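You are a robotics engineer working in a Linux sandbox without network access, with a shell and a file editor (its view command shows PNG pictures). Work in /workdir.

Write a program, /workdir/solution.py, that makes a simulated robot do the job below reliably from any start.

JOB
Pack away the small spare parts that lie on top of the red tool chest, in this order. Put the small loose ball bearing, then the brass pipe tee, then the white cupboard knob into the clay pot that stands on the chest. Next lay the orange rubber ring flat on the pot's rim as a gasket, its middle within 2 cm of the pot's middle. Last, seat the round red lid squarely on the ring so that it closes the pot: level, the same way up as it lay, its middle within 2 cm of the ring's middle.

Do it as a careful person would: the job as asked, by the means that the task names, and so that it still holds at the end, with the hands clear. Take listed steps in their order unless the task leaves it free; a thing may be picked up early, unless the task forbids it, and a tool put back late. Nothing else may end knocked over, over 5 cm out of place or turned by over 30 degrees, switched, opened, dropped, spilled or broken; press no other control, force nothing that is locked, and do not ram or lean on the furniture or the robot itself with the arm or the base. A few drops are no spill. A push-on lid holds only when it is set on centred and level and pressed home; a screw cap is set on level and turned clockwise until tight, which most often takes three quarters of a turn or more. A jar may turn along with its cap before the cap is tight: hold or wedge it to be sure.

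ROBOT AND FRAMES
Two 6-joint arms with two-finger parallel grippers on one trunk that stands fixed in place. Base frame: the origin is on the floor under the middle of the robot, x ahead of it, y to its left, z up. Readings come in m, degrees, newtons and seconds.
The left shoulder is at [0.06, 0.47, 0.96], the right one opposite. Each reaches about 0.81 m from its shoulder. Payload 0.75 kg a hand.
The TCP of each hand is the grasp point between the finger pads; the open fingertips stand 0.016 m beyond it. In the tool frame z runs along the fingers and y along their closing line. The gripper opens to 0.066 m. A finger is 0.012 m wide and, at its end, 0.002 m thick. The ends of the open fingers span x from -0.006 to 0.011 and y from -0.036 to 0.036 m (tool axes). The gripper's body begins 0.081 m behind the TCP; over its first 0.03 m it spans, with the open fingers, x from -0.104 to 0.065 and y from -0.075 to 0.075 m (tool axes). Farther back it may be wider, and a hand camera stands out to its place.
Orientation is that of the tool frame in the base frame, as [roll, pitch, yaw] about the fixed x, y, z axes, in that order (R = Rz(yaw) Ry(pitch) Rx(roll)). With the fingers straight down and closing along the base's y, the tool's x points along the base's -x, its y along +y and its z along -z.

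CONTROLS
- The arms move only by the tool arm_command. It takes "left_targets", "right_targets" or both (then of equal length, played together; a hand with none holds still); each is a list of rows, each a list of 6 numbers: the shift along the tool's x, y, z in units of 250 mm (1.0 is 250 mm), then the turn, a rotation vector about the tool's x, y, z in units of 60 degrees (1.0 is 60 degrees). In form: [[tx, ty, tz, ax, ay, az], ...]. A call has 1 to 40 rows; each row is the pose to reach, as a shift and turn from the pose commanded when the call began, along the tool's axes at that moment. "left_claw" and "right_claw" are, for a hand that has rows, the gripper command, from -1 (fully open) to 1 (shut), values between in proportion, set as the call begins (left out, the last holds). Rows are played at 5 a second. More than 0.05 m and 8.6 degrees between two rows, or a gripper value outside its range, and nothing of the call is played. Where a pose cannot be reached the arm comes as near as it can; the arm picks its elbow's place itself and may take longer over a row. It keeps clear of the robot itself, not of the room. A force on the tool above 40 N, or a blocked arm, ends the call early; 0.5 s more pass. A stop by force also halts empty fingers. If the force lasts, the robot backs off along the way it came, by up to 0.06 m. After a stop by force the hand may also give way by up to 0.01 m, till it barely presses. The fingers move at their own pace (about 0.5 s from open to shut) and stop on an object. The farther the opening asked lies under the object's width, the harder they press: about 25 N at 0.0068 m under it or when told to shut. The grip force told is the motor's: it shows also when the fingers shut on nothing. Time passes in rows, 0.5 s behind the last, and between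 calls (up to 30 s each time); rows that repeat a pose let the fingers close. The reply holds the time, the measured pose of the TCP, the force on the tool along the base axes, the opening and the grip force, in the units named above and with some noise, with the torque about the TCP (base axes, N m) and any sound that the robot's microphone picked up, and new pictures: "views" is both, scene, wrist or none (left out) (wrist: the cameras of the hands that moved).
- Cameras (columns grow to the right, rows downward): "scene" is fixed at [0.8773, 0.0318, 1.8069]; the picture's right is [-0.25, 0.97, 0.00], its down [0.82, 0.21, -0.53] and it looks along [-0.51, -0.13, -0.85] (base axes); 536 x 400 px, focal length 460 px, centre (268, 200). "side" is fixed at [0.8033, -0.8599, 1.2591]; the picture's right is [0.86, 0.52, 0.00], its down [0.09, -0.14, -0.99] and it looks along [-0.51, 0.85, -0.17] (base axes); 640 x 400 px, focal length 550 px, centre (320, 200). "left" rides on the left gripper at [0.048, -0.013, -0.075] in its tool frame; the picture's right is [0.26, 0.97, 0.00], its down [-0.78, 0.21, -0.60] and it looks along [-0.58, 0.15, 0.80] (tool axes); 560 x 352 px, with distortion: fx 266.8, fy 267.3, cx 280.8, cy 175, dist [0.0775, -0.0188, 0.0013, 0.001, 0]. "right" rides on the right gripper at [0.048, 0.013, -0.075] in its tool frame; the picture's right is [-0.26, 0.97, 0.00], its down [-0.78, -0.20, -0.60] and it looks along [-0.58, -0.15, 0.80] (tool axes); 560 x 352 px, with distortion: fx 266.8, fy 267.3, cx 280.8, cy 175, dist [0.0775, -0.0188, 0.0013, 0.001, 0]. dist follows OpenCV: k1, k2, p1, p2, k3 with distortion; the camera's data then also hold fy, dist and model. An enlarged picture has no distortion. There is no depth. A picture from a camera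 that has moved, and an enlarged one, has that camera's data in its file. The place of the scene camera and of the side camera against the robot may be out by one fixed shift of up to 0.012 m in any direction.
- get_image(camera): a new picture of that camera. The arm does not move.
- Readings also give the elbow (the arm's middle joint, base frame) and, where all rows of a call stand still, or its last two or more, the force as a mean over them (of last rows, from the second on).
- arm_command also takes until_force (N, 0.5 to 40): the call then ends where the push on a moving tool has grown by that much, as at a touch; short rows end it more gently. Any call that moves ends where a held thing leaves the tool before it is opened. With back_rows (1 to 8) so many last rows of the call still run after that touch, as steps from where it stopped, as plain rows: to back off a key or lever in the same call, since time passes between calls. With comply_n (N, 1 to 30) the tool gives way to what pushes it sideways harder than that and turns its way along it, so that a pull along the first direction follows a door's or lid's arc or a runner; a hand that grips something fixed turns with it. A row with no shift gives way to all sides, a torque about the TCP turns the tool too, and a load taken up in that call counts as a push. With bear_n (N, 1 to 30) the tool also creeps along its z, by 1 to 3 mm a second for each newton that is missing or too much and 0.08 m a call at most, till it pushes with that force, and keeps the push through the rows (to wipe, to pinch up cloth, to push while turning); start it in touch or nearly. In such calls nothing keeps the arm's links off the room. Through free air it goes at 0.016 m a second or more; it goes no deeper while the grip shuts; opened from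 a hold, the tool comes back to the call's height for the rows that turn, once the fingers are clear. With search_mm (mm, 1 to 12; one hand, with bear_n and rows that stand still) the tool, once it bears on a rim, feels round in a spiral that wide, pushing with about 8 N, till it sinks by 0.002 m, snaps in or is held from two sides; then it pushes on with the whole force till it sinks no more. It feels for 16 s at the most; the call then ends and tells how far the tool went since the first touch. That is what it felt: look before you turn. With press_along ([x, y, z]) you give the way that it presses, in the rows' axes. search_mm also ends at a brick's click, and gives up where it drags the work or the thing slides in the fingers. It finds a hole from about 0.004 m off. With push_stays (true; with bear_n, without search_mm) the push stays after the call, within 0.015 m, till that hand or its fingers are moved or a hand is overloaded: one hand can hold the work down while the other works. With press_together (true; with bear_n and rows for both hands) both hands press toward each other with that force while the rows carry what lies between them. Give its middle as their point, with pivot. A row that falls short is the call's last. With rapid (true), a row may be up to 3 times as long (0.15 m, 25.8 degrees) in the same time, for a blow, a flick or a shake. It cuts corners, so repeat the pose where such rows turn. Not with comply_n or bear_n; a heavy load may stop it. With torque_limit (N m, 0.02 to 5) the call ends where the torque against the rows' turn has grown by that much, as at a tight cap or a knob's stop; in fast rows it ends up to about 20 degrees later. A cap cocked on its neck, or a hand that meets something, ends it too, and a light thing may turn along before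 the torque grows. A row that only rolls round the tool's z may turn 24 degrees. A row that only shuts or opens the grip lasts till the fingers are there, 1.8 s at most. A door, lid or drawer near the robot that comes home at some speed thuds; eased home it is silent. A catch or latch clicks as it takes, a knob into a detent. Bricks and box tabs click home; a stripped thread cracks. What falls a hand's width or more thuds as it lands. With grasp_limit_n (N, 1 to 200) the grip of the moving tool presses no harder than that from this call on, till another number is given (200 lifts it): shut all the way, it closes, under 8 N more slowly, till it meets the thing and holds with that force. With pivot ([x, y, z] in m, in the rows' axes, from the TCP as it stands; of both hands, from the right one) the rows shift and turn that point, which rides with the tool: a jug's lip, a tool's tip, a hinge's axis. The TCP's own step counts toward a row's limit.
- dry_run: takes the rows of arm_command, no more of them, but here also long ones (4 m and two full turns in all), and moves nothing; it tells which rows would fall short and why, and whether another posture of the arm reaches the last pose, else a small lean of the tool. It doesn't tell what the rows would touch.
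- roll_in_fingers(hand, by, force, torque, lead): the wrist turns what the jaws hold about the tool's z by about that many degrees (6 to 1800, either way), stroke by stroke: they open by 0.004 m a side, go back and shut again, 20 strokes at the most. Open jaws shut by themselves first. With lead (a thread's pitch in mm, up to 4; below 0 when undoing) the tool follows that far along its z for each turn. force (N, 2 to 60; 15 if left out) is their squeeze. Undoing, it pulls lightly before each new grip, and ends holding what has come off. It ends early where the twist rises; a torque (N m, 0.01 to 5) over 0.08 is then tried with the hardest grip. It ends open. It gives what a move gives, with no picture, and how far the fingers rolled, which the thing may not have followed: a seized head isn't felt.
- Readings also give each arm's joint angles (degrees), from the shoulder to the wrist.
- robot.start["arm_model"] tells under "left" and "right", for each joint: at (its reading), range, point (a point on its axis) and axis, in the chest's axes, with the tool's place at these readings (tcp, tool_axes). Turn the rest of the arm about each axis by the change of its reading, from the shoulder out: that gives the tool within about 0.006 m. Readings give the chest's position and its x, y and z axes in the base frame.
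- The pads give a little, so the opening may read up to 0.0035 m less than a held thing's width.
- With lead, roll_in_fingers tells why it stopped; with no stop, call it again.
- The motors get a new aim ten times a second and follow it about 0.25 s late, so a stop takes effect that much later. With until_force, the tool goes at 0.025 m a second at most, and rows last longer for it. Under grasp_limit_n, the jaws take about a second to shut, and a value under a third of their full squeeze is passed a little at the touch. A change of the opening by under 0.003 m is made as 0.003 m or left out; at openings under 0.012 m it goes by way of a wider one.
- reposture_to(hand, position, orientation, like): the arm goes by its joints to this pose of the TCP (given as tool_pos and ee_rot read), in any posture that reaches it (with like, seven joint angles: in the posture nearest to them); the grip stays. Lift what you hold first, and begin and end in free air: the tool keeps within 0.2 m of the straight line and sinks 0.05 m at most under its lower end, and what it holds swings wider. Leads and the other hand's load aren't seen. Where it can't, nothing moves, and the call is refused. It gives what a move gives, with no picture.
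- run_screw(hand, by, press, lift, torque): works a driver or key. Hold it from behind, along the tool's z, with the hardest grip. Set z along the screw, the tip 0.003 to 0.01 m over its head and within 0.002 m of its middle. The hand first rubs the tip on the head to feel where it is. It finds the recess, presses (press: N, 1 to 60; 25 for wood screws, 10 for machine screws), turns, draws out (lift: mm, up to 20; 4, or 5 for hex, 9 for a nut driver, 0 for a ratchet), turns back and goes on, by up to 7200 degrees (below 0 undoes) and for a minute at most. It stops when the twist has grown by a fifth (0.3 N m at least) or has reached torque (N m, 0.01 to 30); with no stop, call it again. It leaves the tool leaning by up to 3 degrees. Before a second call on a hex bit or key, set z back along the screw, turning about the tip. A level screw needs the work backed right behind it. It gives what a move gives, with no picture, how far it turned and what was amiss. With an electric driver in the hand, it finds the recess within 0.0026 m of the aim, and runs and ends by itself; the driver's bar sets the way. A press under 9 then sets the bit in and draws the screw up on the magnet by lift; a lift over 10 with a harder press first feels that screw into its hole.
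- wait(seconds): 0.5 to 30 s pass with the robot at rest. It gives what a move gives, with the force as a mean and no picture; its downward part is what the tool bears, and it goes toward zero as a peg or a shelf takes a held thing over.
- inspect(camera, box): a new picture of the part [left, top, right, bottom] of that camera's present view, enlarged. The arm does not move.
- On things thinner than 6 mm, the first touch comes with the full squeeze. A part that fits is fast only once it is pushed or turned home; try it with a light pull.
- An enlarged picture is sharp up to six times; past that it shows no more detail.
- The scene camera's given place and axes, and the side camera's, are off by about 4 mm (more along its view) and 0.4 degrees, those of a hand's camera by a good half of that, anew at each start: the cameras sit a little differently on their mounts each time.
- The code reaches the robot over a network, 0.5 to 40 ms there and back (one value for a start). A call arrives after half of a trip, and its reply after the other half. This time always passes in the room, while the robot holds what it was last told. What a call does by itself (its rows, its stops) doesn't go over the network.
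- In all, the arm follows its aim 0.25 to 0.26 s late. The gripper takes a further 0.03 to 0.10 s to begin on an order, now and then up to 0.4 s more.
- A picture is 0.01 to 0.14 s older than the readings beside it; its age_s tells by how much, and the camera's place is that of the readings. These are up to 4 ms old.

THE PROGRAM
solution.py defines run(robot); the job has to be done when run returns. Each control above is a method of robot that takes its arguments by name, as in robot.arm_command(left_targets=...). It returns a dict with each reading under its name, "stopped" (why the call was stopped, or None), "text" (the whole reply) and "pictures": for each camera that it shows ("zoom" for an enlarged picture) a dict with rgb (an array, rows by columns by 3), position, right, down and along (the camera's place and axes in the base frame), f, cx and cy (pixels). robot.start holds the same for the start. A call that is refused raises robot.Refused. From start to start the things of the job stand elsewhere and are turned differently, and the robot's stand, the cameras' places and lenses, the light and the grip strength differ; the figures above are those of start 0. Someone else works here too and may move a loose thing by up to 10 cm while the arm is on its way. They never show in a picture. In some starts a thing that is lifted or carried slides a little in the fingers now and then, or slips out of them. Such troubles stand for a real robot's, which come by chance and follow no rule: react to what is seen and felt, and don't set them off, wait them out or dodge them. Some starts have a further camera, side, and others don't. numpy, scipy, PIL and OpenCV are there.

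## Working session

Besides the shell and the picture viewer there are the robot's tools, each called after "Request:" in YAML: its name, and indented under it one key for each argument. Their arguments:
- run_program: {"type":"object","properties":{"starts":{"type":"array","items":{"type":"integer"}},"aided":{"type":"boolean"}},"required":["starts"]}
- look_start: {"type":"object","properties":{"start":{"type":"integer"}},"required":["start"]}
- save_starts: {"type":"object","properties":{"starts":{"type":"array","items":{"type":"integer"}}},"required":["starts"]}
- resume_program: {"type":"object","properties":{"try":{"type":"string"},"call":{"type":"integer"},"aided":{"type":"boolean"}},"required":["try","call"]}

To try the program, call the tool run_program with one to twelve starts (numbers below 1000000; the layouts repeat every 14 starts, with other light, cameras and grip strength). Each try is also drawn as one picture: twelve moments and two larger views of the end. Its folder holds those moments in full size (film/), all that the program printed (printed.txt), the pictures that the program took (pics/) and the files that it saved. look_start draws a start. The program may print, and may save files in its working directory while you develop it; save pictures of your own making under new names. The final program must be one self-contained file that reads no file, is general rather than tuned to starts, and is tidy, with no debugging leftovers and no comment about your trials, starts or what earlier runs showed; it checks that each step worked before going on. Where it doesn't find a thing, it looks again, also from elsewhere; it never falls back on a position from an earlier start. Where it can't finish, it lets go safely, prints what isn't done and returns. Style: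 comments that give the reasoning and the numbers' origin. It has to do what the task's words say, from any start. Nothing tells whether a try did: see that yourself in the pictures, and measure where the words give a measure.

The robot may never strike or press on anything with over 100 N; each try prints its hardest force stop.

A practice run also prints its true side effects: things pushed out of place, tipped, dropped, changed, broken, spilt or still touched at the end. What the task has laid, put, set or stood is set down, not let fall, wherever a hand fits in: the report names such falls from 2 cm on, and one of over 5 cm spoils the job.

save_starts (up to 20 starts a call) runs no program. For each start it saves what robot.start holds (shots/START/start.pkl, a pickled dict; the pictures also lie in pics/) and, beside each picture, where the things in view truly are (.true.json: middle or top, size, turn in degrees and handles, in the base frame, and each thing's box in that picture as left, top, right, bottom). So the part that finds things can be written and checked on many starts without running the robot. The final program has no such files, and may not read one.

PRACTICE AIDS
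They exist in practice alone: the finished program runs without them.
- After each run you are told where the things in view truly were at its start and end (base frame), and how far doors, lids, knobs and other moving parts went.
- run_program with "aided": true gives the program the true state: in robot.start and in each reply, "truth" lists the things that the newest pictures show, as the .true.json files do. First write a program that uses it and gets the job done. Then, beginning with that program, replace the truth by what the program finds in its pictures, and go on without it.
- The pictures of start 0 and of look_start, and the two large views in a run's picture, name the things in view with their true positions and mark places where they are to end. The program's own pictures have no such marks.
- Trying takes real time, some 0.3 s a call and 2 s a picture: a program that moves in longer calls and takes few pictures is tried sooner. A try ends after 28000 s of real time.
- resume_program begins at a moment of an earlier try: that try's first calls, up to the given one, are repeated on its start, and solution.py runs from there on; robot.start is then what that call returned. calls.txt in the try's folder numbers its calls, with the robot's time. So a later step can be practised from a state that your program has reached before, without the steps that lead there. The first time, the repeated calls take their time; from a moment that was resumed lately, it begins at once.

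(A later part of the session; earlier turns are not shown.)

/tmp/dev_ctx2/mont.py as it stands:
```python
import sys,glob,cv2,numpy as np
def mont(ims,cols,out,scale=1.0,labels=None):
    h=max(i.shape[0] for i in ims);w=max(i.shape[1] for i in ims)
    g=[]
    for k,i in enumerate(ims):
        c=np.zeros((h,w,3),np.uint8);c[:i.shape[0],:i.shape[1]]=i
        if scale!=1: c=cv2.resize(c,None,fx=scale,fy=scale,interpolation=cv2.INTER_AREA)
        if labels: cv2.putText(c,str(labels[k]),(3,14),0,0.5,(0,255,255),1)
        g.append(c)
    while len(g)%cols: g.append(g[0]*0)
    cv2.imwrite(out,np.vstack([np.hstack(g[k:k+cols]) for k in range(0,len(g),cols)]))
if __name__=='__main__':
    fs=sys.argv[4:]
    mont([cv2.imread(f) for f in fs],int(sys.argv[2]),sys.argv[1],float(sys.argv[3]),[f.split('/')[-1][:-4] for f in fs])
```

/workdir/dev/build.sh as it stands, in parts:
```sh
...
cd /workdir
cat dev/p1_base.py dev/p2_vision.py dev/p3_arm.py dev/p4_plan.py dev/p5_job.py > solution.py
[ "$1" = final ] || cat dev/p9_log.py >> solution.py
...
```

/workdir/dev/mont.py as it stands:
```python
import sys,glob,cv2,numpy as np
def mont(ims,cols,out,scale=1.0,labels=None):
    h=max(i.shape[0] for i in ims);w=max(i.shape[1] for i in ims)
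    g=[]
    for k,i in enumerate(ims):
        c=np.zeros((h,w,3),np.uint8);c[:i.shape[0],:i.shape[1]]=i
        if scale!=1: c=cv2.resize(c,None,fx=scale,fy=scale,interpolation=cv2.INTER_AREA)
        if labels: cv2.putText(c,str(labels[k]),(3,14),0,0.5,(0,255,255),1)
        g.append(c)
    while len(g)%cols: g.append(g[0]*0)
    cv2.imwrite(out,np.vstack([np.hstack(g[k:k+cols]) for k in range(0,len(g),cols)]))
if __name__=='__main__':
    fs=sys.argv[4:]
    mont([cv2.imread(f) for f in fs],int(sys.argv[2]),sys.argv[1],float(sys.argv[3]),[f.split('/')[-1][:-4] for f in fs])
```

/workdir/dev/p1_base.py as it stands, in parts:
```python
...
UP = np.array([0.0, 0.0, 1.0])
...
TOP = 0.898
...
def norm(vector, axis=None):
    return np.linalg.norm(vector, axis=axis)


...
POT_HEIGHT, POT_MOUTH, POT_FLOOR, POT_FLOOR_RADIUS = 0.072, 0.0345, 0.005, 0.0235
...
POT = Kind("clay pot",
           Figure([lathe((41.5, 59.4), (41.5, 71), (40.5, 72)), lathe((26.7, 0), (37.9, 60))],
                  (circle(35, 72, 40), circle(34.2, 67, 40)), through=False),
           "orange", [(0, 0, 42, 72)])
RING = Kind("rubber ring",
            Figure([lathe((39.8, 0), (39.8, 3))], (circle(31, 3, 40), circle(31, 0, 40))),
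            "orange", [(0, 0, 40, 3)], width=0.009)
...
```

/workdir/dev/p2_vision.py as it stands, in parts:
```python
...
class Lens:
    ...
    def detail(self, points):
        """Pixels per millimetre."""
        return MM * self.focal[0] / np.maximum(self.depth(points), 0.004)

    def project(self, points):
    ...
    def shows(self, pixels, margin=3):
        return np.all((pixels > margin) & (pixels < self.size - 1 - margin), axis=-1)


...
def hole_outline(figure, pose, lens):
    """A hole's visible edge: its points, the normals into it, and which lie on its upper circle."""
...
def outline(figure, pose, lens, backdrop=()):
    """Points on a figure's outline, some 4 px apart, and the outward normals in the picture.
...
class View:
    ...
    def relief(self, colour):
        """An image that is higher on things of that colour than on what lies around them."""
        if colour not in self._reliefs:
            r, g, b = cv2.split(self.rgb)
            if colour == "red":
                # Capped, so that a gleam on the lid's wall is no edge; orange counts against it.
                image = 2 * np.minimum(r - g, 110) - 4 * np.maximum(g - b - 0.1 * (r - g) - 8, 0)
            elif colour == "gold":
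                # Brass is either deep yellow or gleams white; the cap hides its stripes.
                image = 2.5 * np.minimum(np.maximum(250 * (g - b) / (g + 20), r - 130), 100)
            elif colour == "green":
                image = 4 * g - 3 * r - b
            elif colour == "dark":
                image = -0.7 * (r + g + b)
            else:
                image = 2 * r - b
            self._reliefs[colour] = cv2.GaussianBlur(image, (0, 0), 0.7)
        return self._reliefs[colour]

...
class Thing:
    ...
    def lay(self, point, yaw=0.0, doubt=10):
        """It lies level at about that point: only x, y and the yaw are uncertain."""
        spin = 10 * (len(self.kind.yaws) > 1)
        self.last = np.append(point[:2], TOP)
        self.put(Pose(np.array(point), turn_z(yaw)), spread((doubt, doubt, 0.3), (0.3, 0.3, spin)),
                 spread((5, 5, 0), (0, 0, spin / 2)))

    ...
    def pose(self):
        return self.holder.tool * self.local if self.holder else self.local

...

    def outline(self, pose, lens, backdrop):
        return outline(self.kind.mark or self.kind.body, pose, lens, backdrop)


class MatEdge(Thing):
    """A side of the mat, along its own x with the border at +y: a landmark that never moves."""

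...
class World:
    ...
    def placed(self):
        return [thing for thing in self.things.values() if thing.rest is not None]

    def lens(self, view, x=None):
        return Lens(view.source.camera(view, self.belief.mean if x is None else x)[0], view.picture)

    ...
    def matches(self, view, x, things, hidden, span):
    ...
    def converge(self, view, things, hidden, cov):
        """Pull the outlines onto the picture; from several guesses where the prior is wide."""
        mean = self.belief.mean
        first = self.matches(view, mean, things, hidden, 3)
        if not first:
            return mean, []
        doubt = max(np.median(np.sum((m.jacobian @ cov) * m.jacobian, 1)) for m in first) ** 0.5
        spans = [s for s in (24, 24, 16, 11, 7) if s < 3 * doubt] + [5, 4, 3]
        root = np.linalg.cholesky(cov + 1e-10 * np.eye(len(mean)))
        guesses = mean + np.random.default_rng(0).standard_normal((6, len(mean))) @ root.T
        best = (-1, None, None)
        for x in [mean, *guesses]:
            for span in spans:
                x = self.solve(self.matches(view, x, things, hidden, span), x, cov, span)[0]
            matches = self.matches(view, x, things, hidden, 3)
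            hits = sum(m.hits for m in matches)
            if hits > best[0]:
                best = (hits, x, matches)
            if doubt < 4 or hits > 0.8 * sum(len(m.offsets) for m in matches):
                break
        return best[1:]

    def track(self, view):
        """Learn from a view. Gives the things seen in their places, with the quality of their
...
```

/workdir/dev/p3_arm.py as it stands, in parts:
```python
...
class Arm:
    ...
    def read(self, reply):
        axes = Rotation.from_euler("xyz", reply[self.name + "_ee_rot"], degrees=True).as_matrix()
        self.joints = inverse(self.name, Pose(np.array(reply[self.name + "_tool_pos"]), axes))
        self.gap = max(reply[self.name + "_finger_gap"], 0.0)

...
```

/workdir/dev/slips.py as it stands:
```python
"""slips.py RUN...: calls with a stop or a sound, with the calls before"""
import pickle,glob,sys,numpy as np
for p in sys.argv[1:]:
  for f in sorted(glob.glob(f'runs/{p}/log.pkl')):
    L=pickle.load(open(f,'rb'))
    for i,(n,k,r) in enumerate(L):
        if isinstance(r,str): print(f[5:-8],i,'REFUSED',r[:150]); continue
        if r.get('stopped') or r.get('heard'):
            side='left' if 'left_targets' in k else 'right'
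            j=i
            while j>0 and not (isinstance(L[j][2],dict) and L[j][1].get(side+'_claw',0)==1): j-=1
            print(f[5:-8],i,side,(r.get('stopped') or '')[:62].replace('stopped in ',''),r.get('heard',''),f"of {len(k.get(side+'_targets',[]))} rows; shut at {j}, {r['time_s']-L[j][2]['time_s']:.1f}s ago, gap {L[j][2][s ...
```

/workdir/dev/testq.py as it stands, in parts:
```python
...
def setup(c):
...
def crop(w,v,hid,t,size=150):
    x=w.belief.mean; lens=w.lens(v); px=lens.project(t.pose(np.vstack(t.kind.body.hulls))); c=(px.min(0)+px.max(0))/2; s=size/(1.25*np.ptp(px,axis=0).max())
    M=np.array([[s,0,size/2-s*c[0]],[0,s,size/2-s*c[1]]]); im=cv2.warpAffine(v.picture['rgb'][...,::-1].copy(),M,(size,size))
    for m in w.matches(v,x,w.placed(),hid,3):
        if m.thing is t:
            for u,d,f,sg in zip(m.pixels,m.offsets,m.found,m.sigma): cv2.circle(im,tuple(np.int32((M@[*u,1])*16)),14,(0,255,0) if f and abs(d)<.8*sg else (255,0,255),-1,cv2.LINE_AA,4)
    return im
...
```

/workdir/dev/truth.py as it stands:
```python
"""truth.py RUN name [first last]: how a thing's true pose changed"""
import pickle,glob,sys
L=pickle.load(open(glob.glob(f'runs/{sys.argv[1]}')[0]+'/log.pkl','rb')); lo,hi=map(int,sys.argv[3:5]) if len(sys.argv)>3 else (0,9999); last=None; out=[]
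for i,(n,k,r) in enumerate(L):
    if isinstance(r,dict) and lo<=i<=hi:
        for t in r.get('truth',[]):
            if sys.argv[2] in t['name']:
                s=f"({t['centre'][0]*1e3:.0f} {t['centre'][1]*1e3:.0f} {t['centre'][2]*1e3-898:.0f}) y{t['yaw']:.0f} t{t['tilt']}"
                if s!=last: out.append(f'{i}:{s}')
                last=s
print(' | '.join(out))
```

View /tmp/a.png

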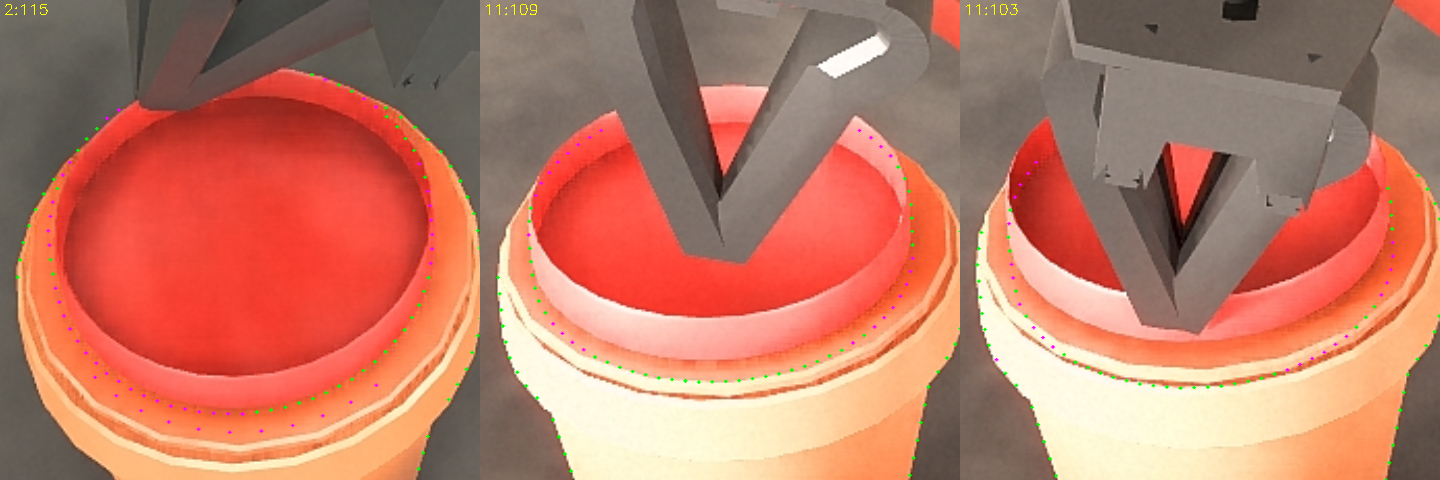

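```bash
cd /workdir && python3 - <<'E'
import sys; sys.path.insert(0,'dev'); from sub import sub
sub('p2_vision.py',
'''                # Capped, so that a gleam on the lid's wall is no edge; orange counts against it.
                image = 2 * np.minimum(r - g, 110) - 4 * np.maximum(g - b - 0.1 * (r - g) - 8, 0)
''','''                # Orange counts against it. It is capped both ways, so that neither a gleam on
                # the lid's wall nor the ring's pale rim makes an edge.
                orange = np.maximum(g - b - 0.1 * (r - g) - 8, 0)
                image = np.maximum(2 * np.minimum(r - g, 110) - 4 * orange, -20)
''',
'''        """Pull the outlines onto the picture; from several guesses where the prior is wide."""''',
'''        """Pull the outlines onto the picture: to the edges nearby or, if those don't fit all
        things, from afar and from several guesses."""''',
'''        spans = [s for s in (24, 24, 16, 11, 7) if s < 3 * doubt] + [5, 4, 3]
''','''        wide = [s for s in (24, 24, 16, 11, 7) if s < 3 * doubt]
''',
'''        for x in [mean, *guesses]:
            for span in spans:
''','''        for trial, x in enumerate([mean, mean, *guesses]):
            for span in wide * bool(trial) + [5, 4, 3]:
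''',
'''            if doubt < 4 or hits > 0.8 * sum(len(m.offsets) for m in matches):
                break
''','''            if not wide or all(m.quality > 0.8 for m in matches) or trial and (
                    doubt < 4 or hits > 0.8 * sum(len(m.offsets) for m in matches)):
                break
''')
E
time python3 dev/testq.py; python3 dev/slips.py '00[89]*'
```

```text
blk mat 248 mean 0.855 p10 0.76 unseen 0 missing 0
brg held 47 mean 0.994 p10 0.98 unseen 0 missing 0
brg mat 42 mean 0.996 p10 0.98 unseen 0 missing 0
knob held 40 mean 0.938 p10 0.87 unseen 0 missing 0
knob mat 133 mean 0.979 p10 0.93 unseen 0 missing 0
lid held 157 mean 0.970 p10 0.94 unseen 0 missing 0
lid mat 259 mean 0.972 p10 0.89 unseen 0 missing 0
lid top 56 mean 0.964 p10 0.93 unseen 0 missing 0
pot mat 563 mean 0.951 p10 0.85 unseen 0 missing 0
ring held 101 mean 0.933 p10 0.88 unseen 0 missing 0
ring mat 221 mean 0.949 p10 0.88 unseen 2 missing 0
ring top 52 mean 0.883 p10 0.84 unseen 1 missing 0
tee held 43 mean 0.845 p10 0.63 unseen 2 missing 0
tee mat 136 mean 0.964 p10 0.91 unseen 0 missing 0
7 bad
008_start2 76 left row 6 (left hand): the held thing left the tool; th  of 8 rows; shut at 74, 3.4s ago, gap 0.0169 F 32.1; z 0.110
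008_start8 128 left  thud of 9 rows; shut at 125, 6.1s ago, gap 0.0 F 19.4; z 0.122
009_start0 34 left row 6 (left hand): the held thing left the tool; th  of 9 rows; shut at 32, 3.5s ago, gap 0.03 F 25.0; z 0.104
009_start0 279 left row 3 (left hand): the force on the tool passed its  of 9 rows; shut at 277, 2.4s ago, gap 0.0331 F 25.2; z 0.030
009_start0 280 left row 7 (left hand): the held thing left the tool; th  of 16 rows; shut at 277, 4.7s ago, gap 0.0331 F 25.2; z 0.069
009_start2 89 left row 4 (left hand): the held thing left the tool; th  of 4 rows; shut at 82, 10.3s ago, gap 0.007 F 32.4; z 0.077
009_start4 76 left row 4 (left hand): the held thing left the tool; th thud of 9 rows; shut at 73, 5.4s ago, gap 0.007 F 33.0; z 0.120
009_start4 86 left row 7 (left hand): the held thing left the tool; th thud of 10 rows; shut at 83, 6.1s ago, gap 0.0073 F 32.9; z 0.126
009_start6 91 right row 7 (right hand): the held thing left the tool; t  of 8 rows; shut at 88, 5.9s ago, gap 0.0084 F 32.6; z 0.125
real	0m51.168s
user	1m36.080s
sys	0m3.361s
```

View /tmp/a.png

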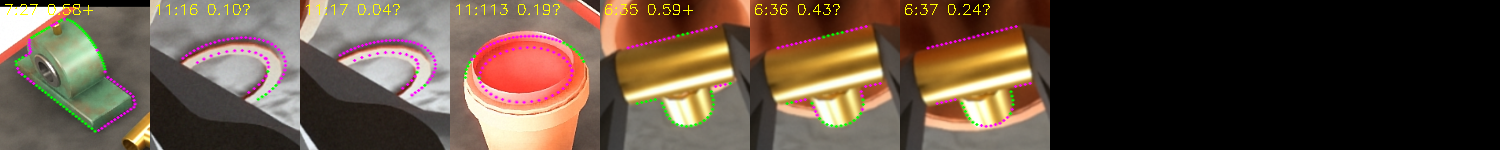

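```bash
cd /workdir && cat > dev/testfp.py <<'E'
import sys; sys.argv=['x']
exec(open('dev/testq.py').read().split("if __name__")[0])
def one2(f):
    out=[]
    for c in pickle.load(open(f,'rb')):
        T={t['name']:t for t in c['truth'] or []}
        if 'pot' not in c['things']: continue
        if any(k in c['things'] and c['things'][k][0][2]>TOP+.05 and (k=='lid' or c['things'][k][2]) for k in('ring','lid')): continue
        on='ring' in c['things'] and c['things']['ring'][0][2]>TOP+.05
        if not on and 'rubber jar ring' in T and T['rubber jar ring']['centre'][2]>.95: continue
        w,v,hid=setup(c); t=w.things[RING]; seat=w.things[POT].pose.p+POT_HEIGHT*UP; lens=w.lens(v)
        if lens.detail(seat)<1 or not lens.shows(lens.project(seat)): continue
        t.lay(seat,0,2); seen,missing=w.track(v)
        m=[m for m in w.matches(v,w.belief.mean,w.placed(),hid,3) if m.thing is t]
        if m and m[0].visible>.5: out.append((on,c['src']=='scene',m[0].quality,t in seen,norm(t.pose.p-seat),f"{c['run'][9:]}:{c['i']} {m[0].quality:.2f}",crop(w,v,hid,t)))
    return out
if __name__=='__main__':
    R=sum(mp.Pool(2).map(one2,sorted(glob.glob('/tmp/cases/*.pkl')),1),[])
    for on in(0,1):
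        for sc in(0,1):
            r=[x for x in R if x[:2]==(on,sc)]; print('on',on,'scene',sc,len(r),'seen',sum(x[3] for x in r),np.round(np.percentile([x[2] for x in r],[0,10,50,90,100]),2))
    B=sorted([x for x in R if not x[0]],key=lambda x:-x[2])[:20]+sorted([x for x in R if x[0]],key=lambda x:x[2])[:10]
    mont([x[6] for x in B],10,'/tmp/a.png',1,[x[5] for x in B])
E
python3 dev/testfp.py
```

```text
on 0 scene 0 189 seen 134 [0.02 0.16 0.56 0.65 0.82]
on 0 scene 1 59 seen 4 [0.08 0.09 0.27 0.48 0.59]
on 1 scene 0 15 seen 15 [0.79 0.86 0.9  0.95 0.97]
on 1 scene 1 15 seen 14 [0.19 0.67 0.88 0.97 1.  ]
```

View /tmp/a.png

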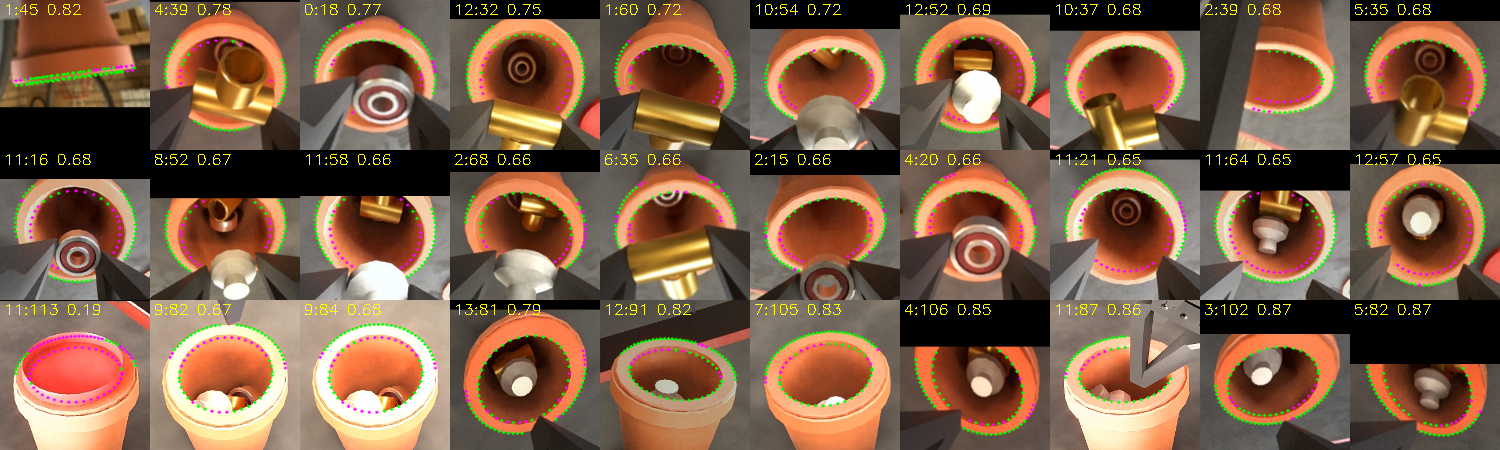

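```bash
cd /workdir && python3 - <<'E'
import sys; sys.path.insert(0,'dev'); from sub import sub
sub('p2_vision.py',
'''    def outline(self, pose, lens, backdrop):
        return outline(self.kind.mark or self.kind.body, pose, lens, backdrop)
''','''    def outline(self, pose, lens, backdrop):
        if self.kind is RING and self.on_pot:
            # Only its narrower hole tells the ring from the pot's bare rim.
            return hole_outline(RING.body, pose, lens)[:2]
        return outline(self.kind.mark or self.kind.body, pose, lens, backdrop)
''')
E
python3 dev/testfp.py
```

```text
on 0 scene 0 206 seen 27 [0.   0.   0.1  0.55 0.82]
on 0 scene 1 60 seen 4 [0.   0.   0.02 0.16 0.65]
on 1 scene 0 16 seen 16 [0.64 0.81 0.89 0.94 1.  ]
on 1 scene 1 15 seen 14 [0.05 0.72 0.89 0.99 1.  ]
```

View /tmp/a.png

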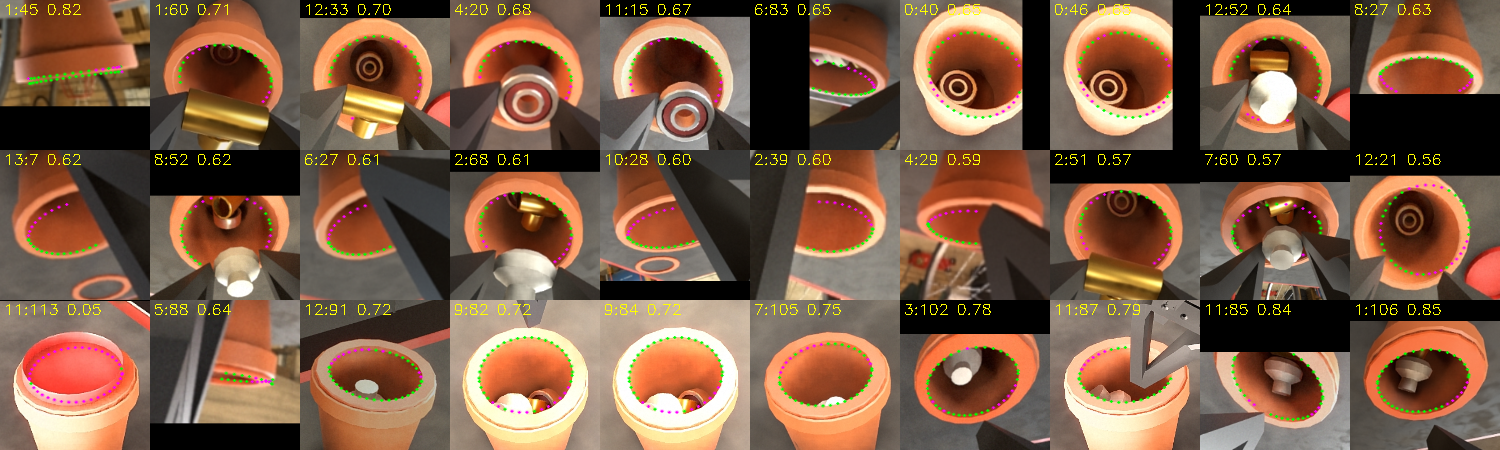

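```bash
cd /workdir && python3 dev/truth.py 008_start8 lid 120 200; python3 dev/truth.py 008_start2 tee 70 120;  python3 dev/truth.py 009_start0 tee 28 300 | cut -c1-900; python3 dev/truth.py 009_start4 ring 70 100; python3 dev/truth.py 009_start6 ring 80 110; cat runs/009_start6/printed.txt | head -20
```

```text
120:(393 219 5) y140 t0 | 125:(392 218 5) y140 t0 | 126:(391 221 17) y141 t1 | 127:(392 222 119) y141 t1 | 128:(365 106 5) y121 t0 | 137:(365 108 5) y121 t0 | 138:(367 109 6) y120 t2 | 139:(364 108 12) y120 t2 | 140:(336 58 122) y120 t2 | 141:(484 -43 126) y102 t2 | 143:(495 -33 95) y102 t2 | 145:(492 -34 85) y102 t2 | 146:(493 -34 88) y102 t3 | 147:(495 -35 82) y102 t3
70:(344 0 9) y-24 t0 | 73:(347 -1 13) y-25 t17 | 74:(345 -2 10) y-24 t2 | 75:(345 -2 22) y-24 t2 | 76:(354 -5 9) y-78 t180 | 92:(354 -5 9) y-79 t179 | 93:(354 -5 9) y-78 t180 | 105:(354 -4 9) y-79 t180 | 107:(353 -3 9) y-79 t180 | 117:(354 -3 9) y-79 t180
28:(454 -7 9) y-172 t0 | 32:(454 -8 9) y-172 t0 | 33:(454 -7 17) y-172 t0 | 34:(408 -5 15) y155 t90 | 155:(405 -12 16) y156 t90 | 156:(405 -12 15) y156 t90 | 277:(407 -13 16) y156 t90 | 278:(407 -12 27) y156 t90 | 279:(404 0 39) y157 t90 | 280:(370 16 16) y-4 t90
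70:(507 79 11) y94 t0 | 70:(639 214 1) y55 t0 | 70:(484 -120 37) y-98 t0 | 71:(507 79 11) y94 t0 | 71:(639 214 1) y55 t0 | 71:(484 -120 37) y-98 t0 | 72:(507 79 11) y94 t0 | 72:(639 214 1) y55 t0 | 72:(484 -120 37) y-98 t0 | 73:(507 79 11) y94 t0 | 73:(637 213 2) y52 t0 | 73:(484 -120 37) y-98 t0 | 74:(507 79 11) y94 t0 | 74:(639 213 28) y52 t1 | 74:(484 -120 37) y-98 t0 | 75:(507 79 11) y94 t0 | 75:(603 221 115) y52 t0 | 75:(484 -120 37) y-98 t0 | 76:(507 79 11) y94 t0 | 76:(613 256 1) y-87 t180 | 76:(484 -120 37) y-98 t0 | 77:(507 79 11) y94 t0 | 77:(613 256 1) y-87 t180 | 77:(484 -120 37) y-98 t0 | 78:(507 79 11) y94 t0 | 78:(613 256 1) y-87 t180 | 78:(484 -120 37) y-98 t0 | 79:(507 79 11) y94 t0 | 79:(613 256 1) y-87 t180 | 79:(484 -120 37) y-98 t0 | 80:(507 79 11) y94 t0 | 80:(613 256 1) y-87 t180 | 80:(484 -120 37) y-98 t0 | 81:(507 79 11) y94 t0 | 81:(613 256 1) y-87 t180 | 81:(484 -120 37) y-98 t0 | 82:(507 79 11) y94 t0 | 82:(613 256 1) y-87 t180 | 82:(484 -120 37) y-98 t0 | 83:(507 79 11) y94 t0 | 83:(618 252 2) y-79 t180 | 83:(484 -120 37) y-98 t0 | 84:(507 79 11) y94 t0 | 84:(616 253 8) y-79 t179 | 84:(484 -120 37) y-98 t0 | 85:(507 79 11) y94 t0 | 85:(587 263 121) y-79 t179 | 85:(484 -120 37) y-98 t0 | 93:(507 79 11) y94 t0 | 93:(546 151 2) y-101 t180 | 93:(484 -120 37) y-98 t0 | 94:(507 79 11) y94 t0 | 94:(544 152 11) y-101 t180 | 94:(484 -120 37) y-98 t0 | 95:(507 79 11) y94 t0 | 95:(517 168 122) y-100 t179 | 95:(484 -120 37) y-98 t0 | 96:(507 79 11) y94 t0 | 96:(496 89 122) y-104 t179 | 96:(484 -120 37) y-98 t0 | 97:(507 79 11) y94 t0 | 97:(496 89 122) y-104 t179 | 97:(484 -120 37) y-98 t0 | 98:(507 79 11) y94 t0 | 98:(504 81 90) y-104 t179 | 98:(484 -120 37) y-98 t0 | 99:(507 79 11) y94 t0 | 99:(504 81 90) y-104 t179 | 99:(484 -120 37) y-98 t0 | 100:(507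 79 11) y94 t0 | 100:(505 83 81) y-104 t180 | 100:(484 -120 37) y-98 t0
80:(481 -68 11) y1 t180 | 80:(361 16 1) y-140 t0 | 80:(466 -320 37) y-98 t0 | 81:(481 -68 11) y1 t180 | 81:(361 16 1) y-140 t0 | 81:(466 -320 37) y-98 t0 | 82:(481 -68 11) y1 t180 | 82:(361 16 1) y-140 t0 | 82:(466 -320 37) y-98 t0 | 83:(481 -68 11) y1 t180 | 83:(361 16 1) y-140 t0 | 83:(466 -320 37) y-98 t0 | 84:(481 -68 11) y1 t180 | 84:(361 16 1) y-140 t0 | 84:(466 -320 37) y-98 t0 | 85:(481 -68 11) y1 t180 | 85:(361 16 1) y-140 t0 | 85:(466 -320 37) y-98 t0 | 86:(481 -68 11) y1 t180 | 86:(361 16 1) y-140 t0 | 86:(466 -320 37) y-98 t0 | 87:(481 -68 11) y1 t180 | 87:(361 16 1) y-140 t0 | 87:(466 -320 37) y-98 t0 | 88:(481 -68 11) y1 t180 | 88:(364 16 2) y-139 t0 | 88:(466 -320 37) y-98 t0 | 89:(481 -68 11) y1 t180 | 89:(362 11 12) y-147 t1 | 89:(466 -320 37) y-98 t0 | 90:(481 -68 11) y1 t180 | 90:(339 -22 118) y-149 t1 | 90:(466 -320 37) y-98 t0 | 91:(481 -68 11) y1 t180 | 91:(421 -87 1) y-32 t180 | 91:(466 -320 37) y-98 t0 | 92:(481 -68 11) y1 t180 | 92:(421 -87 1) y-32 t180 | 92:(466 -320 37) y-98 t0 | 93:(481 -68 11) y1 t180 | 93:(421 -87 1) y-32 t180 | 93:(466 -320 37) y-98 t0 | 94:(481 -68 11) y1 t180 | 94:(421 -87 1) y-32 t180 | 94:(466 -320 37) y-98 t0 | 95:(481 -68 11) y1 t180 | 95:(421 -87 1) y-32 t180 | 95:(466 -320 37) y-98 t0 | 96:(481 -68 11) y1 t180 | 96:(421 -87 1) y-32 t180 | 96:(466 -320 37) y-98 t0 | 97:(481 -68 11) y1 t180 | 97:(421 -87 1) y-32 t180 | 97:(466 -320 37) y-98 t0 | 98:(481 -68 11) y1 t180 | 98:(421 -87 1) y-32 t180 | 98:(466 -320 37) y-98 t0 | 99:(481 -68 11) y1 t180 | 99:(421 -91 1) y-38 t180 | 99:(466 -320 37) y-98 t0 | 100:(481 -68 11) y1 t180 | 100:(421 -91 9) y-38 t179 | 100:(466 -320 37) y-98 t0 | 101:(481 -68 11) y1 t180 | 101:(394 -124 121) y-38 t179 | 101:(466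 -320 37) y-98 t0 | 102:(481 -68 11) y1 t180 | 102:(477 -68 121) y-36 t180 | 102:(466 -320 37) y-98 t0 | 103:(481 -68 11) y1 t180 | 103:(477 -68 121) y-36 t180 | 103:(466 -320 37) y-98 t0 | 104:(481 -68 11) y1 t180 | 104:(487 -60 89) y-37 t179 | 104:(466 -320 37) y-98 t0 | 105:(481 -68 11) y1 t180 | 105:(487 -60 88) y-37 t179 | 105:(466 -320 37) y-98 t0 | 106:(481 -68 11) y1 t180 | 106:(486 -59 79) y-37 t180 | 106:(466 -320 37) y-98 t0 | 107:(481 -68 11) y1 t180 | 107:(487 -62 84) y-37 t179 | 107:(466 -320 37) y-98 t0 | 108:(481 -68 11) y1 t180 | 108:(487 -58 83) y-37 t179 | 108:(466 -320 37) y-98 t0 | 109:(481 -68 11) y1 t180 | 109:(487 -59 73) y-37 t180 | 109:(466 -320 37) y-98 t0 | 110:(481 -68 11) y1 t180 | 110:(487 -59 73) y-37 t180 | 110:(466 -320 37) y-98 t0
rubber ring it has slipped out of the fingers
red lid it lies otherwise than the grip was planned for
The three parts are in the pot, and ring and lid close it.
calls 148 real 458 cpu 23
```

```bash
cd /workdir && python3 dev/replay.py 009_start6 84 101 2>&1 | grep -v "^     miss" | cut -c1-200; python3 dev/replay.py 009_start6 86 91 -raw -q
```

```text
84 right 7 rows tip (331.8 18.8 47.3) tilt 20 gap 66.1 F [-4.5, -7.3, 1.1] ring(-38.8 7.5) 
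  84 view right ring+0.82 pot?0.08 lid+1.00 
85 right 6 rows tip (337.0 24.4 22.4) tilt 19 gap 25.2 F [-10.4, -16.9, -0.5] ring(-33.7 12.8) 
  85 view right ring+0.89 lid+1.00 
86 right 5 rows tip (339.5 28.3 9.6) tilt 20 gap 25.2 F [-4.2, -7.7, 3.2] ring(-31.2 16.8) 
87 right 4 rows tip (343.3 33.5 2.2) tilt 20 gap 25.2 F [-9.4, -15.6, -0.4] ring(-27.5 22.0) 
88 right 4 rows tip (344.3 34.1 2.6) tilt 21 gap 8.4 F [-10.1, -16.0, -0.3] ring(-26.5 22.7) 
89 right 4 rows tip (344.3 33.6 13.5) tilt 20 gap 7.3 F [5.3, 8.8, -5.3] lid(-77.9 -126.2) 
90 right 8 rows tip (323.0 0.7 120.1) tilt 21 gap 7.0 F [1.1, 0.6, -8.1] pot(-171.3 64.2) 
  90 view right ring+0.87 pot+0.80 lid+1.00 ring@(-145.9 37.0 116.5)t2 true(-148.0 38.0 118.0)t1
91 right 8 rows tip (461.0 -43.4 124.0) tilt 22 gap 0.0 F [-12.9, -13.5, -8.9] pot(-33.1 20.1) stopped in row 7 (right hand): the held thing left the tool; the comma
rubber ring it has slipped out of the fingers
  92 view scene pot+0.79 lid+1.00 blk+0.80 
  92 view scene pot+0.80 ring?0.06 lid+1.00 blk+0.80 
  93 view scene pot+0.75 
  93 view scene pot+0.78 ring+0.97 
94 right 9 rows tip (377.5 -97.0 126.3) tilt 21 gap 66.1 F [13.1, 14.4, 5.2] ring(-52.7 -5.7) 
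  94 view right ring+0.97 pot+0.79 
95 right 7 rows tip (395.2 -79.8 46.7) tilt 20 gap 66.1 F [0.9, 1.6, 6.0] ring(-35.0 11.4) 
  95 view right ring+0.91 pot+0.88 
96 right 6 rows tip (399.3 -71.5 24.2) tilt 20 gap 25.2 F [-10.6, -12.4, -2.5] ring(-31.0 19.8) 
  96 view right ring+0.88 pot+0.67 
97 right 5 rows tip (403.4 -69.6 9.5) tilt 20 gap 25.2 F [2.0, 2.8, 6.5] ring(-26.9 21.7) 
98 right 4 rows tip (405.5 -66.1 1.8) tilt 20 gap 25.2 F [-3.9, -5.6, 8.4] ring(-24.8 25.2) 
99 right 4 rows tip (407.7 -66.4 1.9) tilt 20 gap 7.3 F [-1.4, -3.3, 9.6] ring(-22.6 24.9) 
100 right 4 rows tip (407.2 -66.6 10.3) tilt 20 gap 7.3 F [1.5, 1.3, -8.5] pot(-86.7 -3.4) 
101 right 9 rows tip (380.8 -99.1 121.7) tilt 20 gap 7.3 F [1.4, 1.2, -8.5] pot(-113.1 -35.9) 
  101 view right ring+0.95 pot+0.73 ring@(-91.8 -62.9 119.1)t2 true(-93.0 -64.0 121.0)t179
rubber ring it has slipped out of the fingers
```

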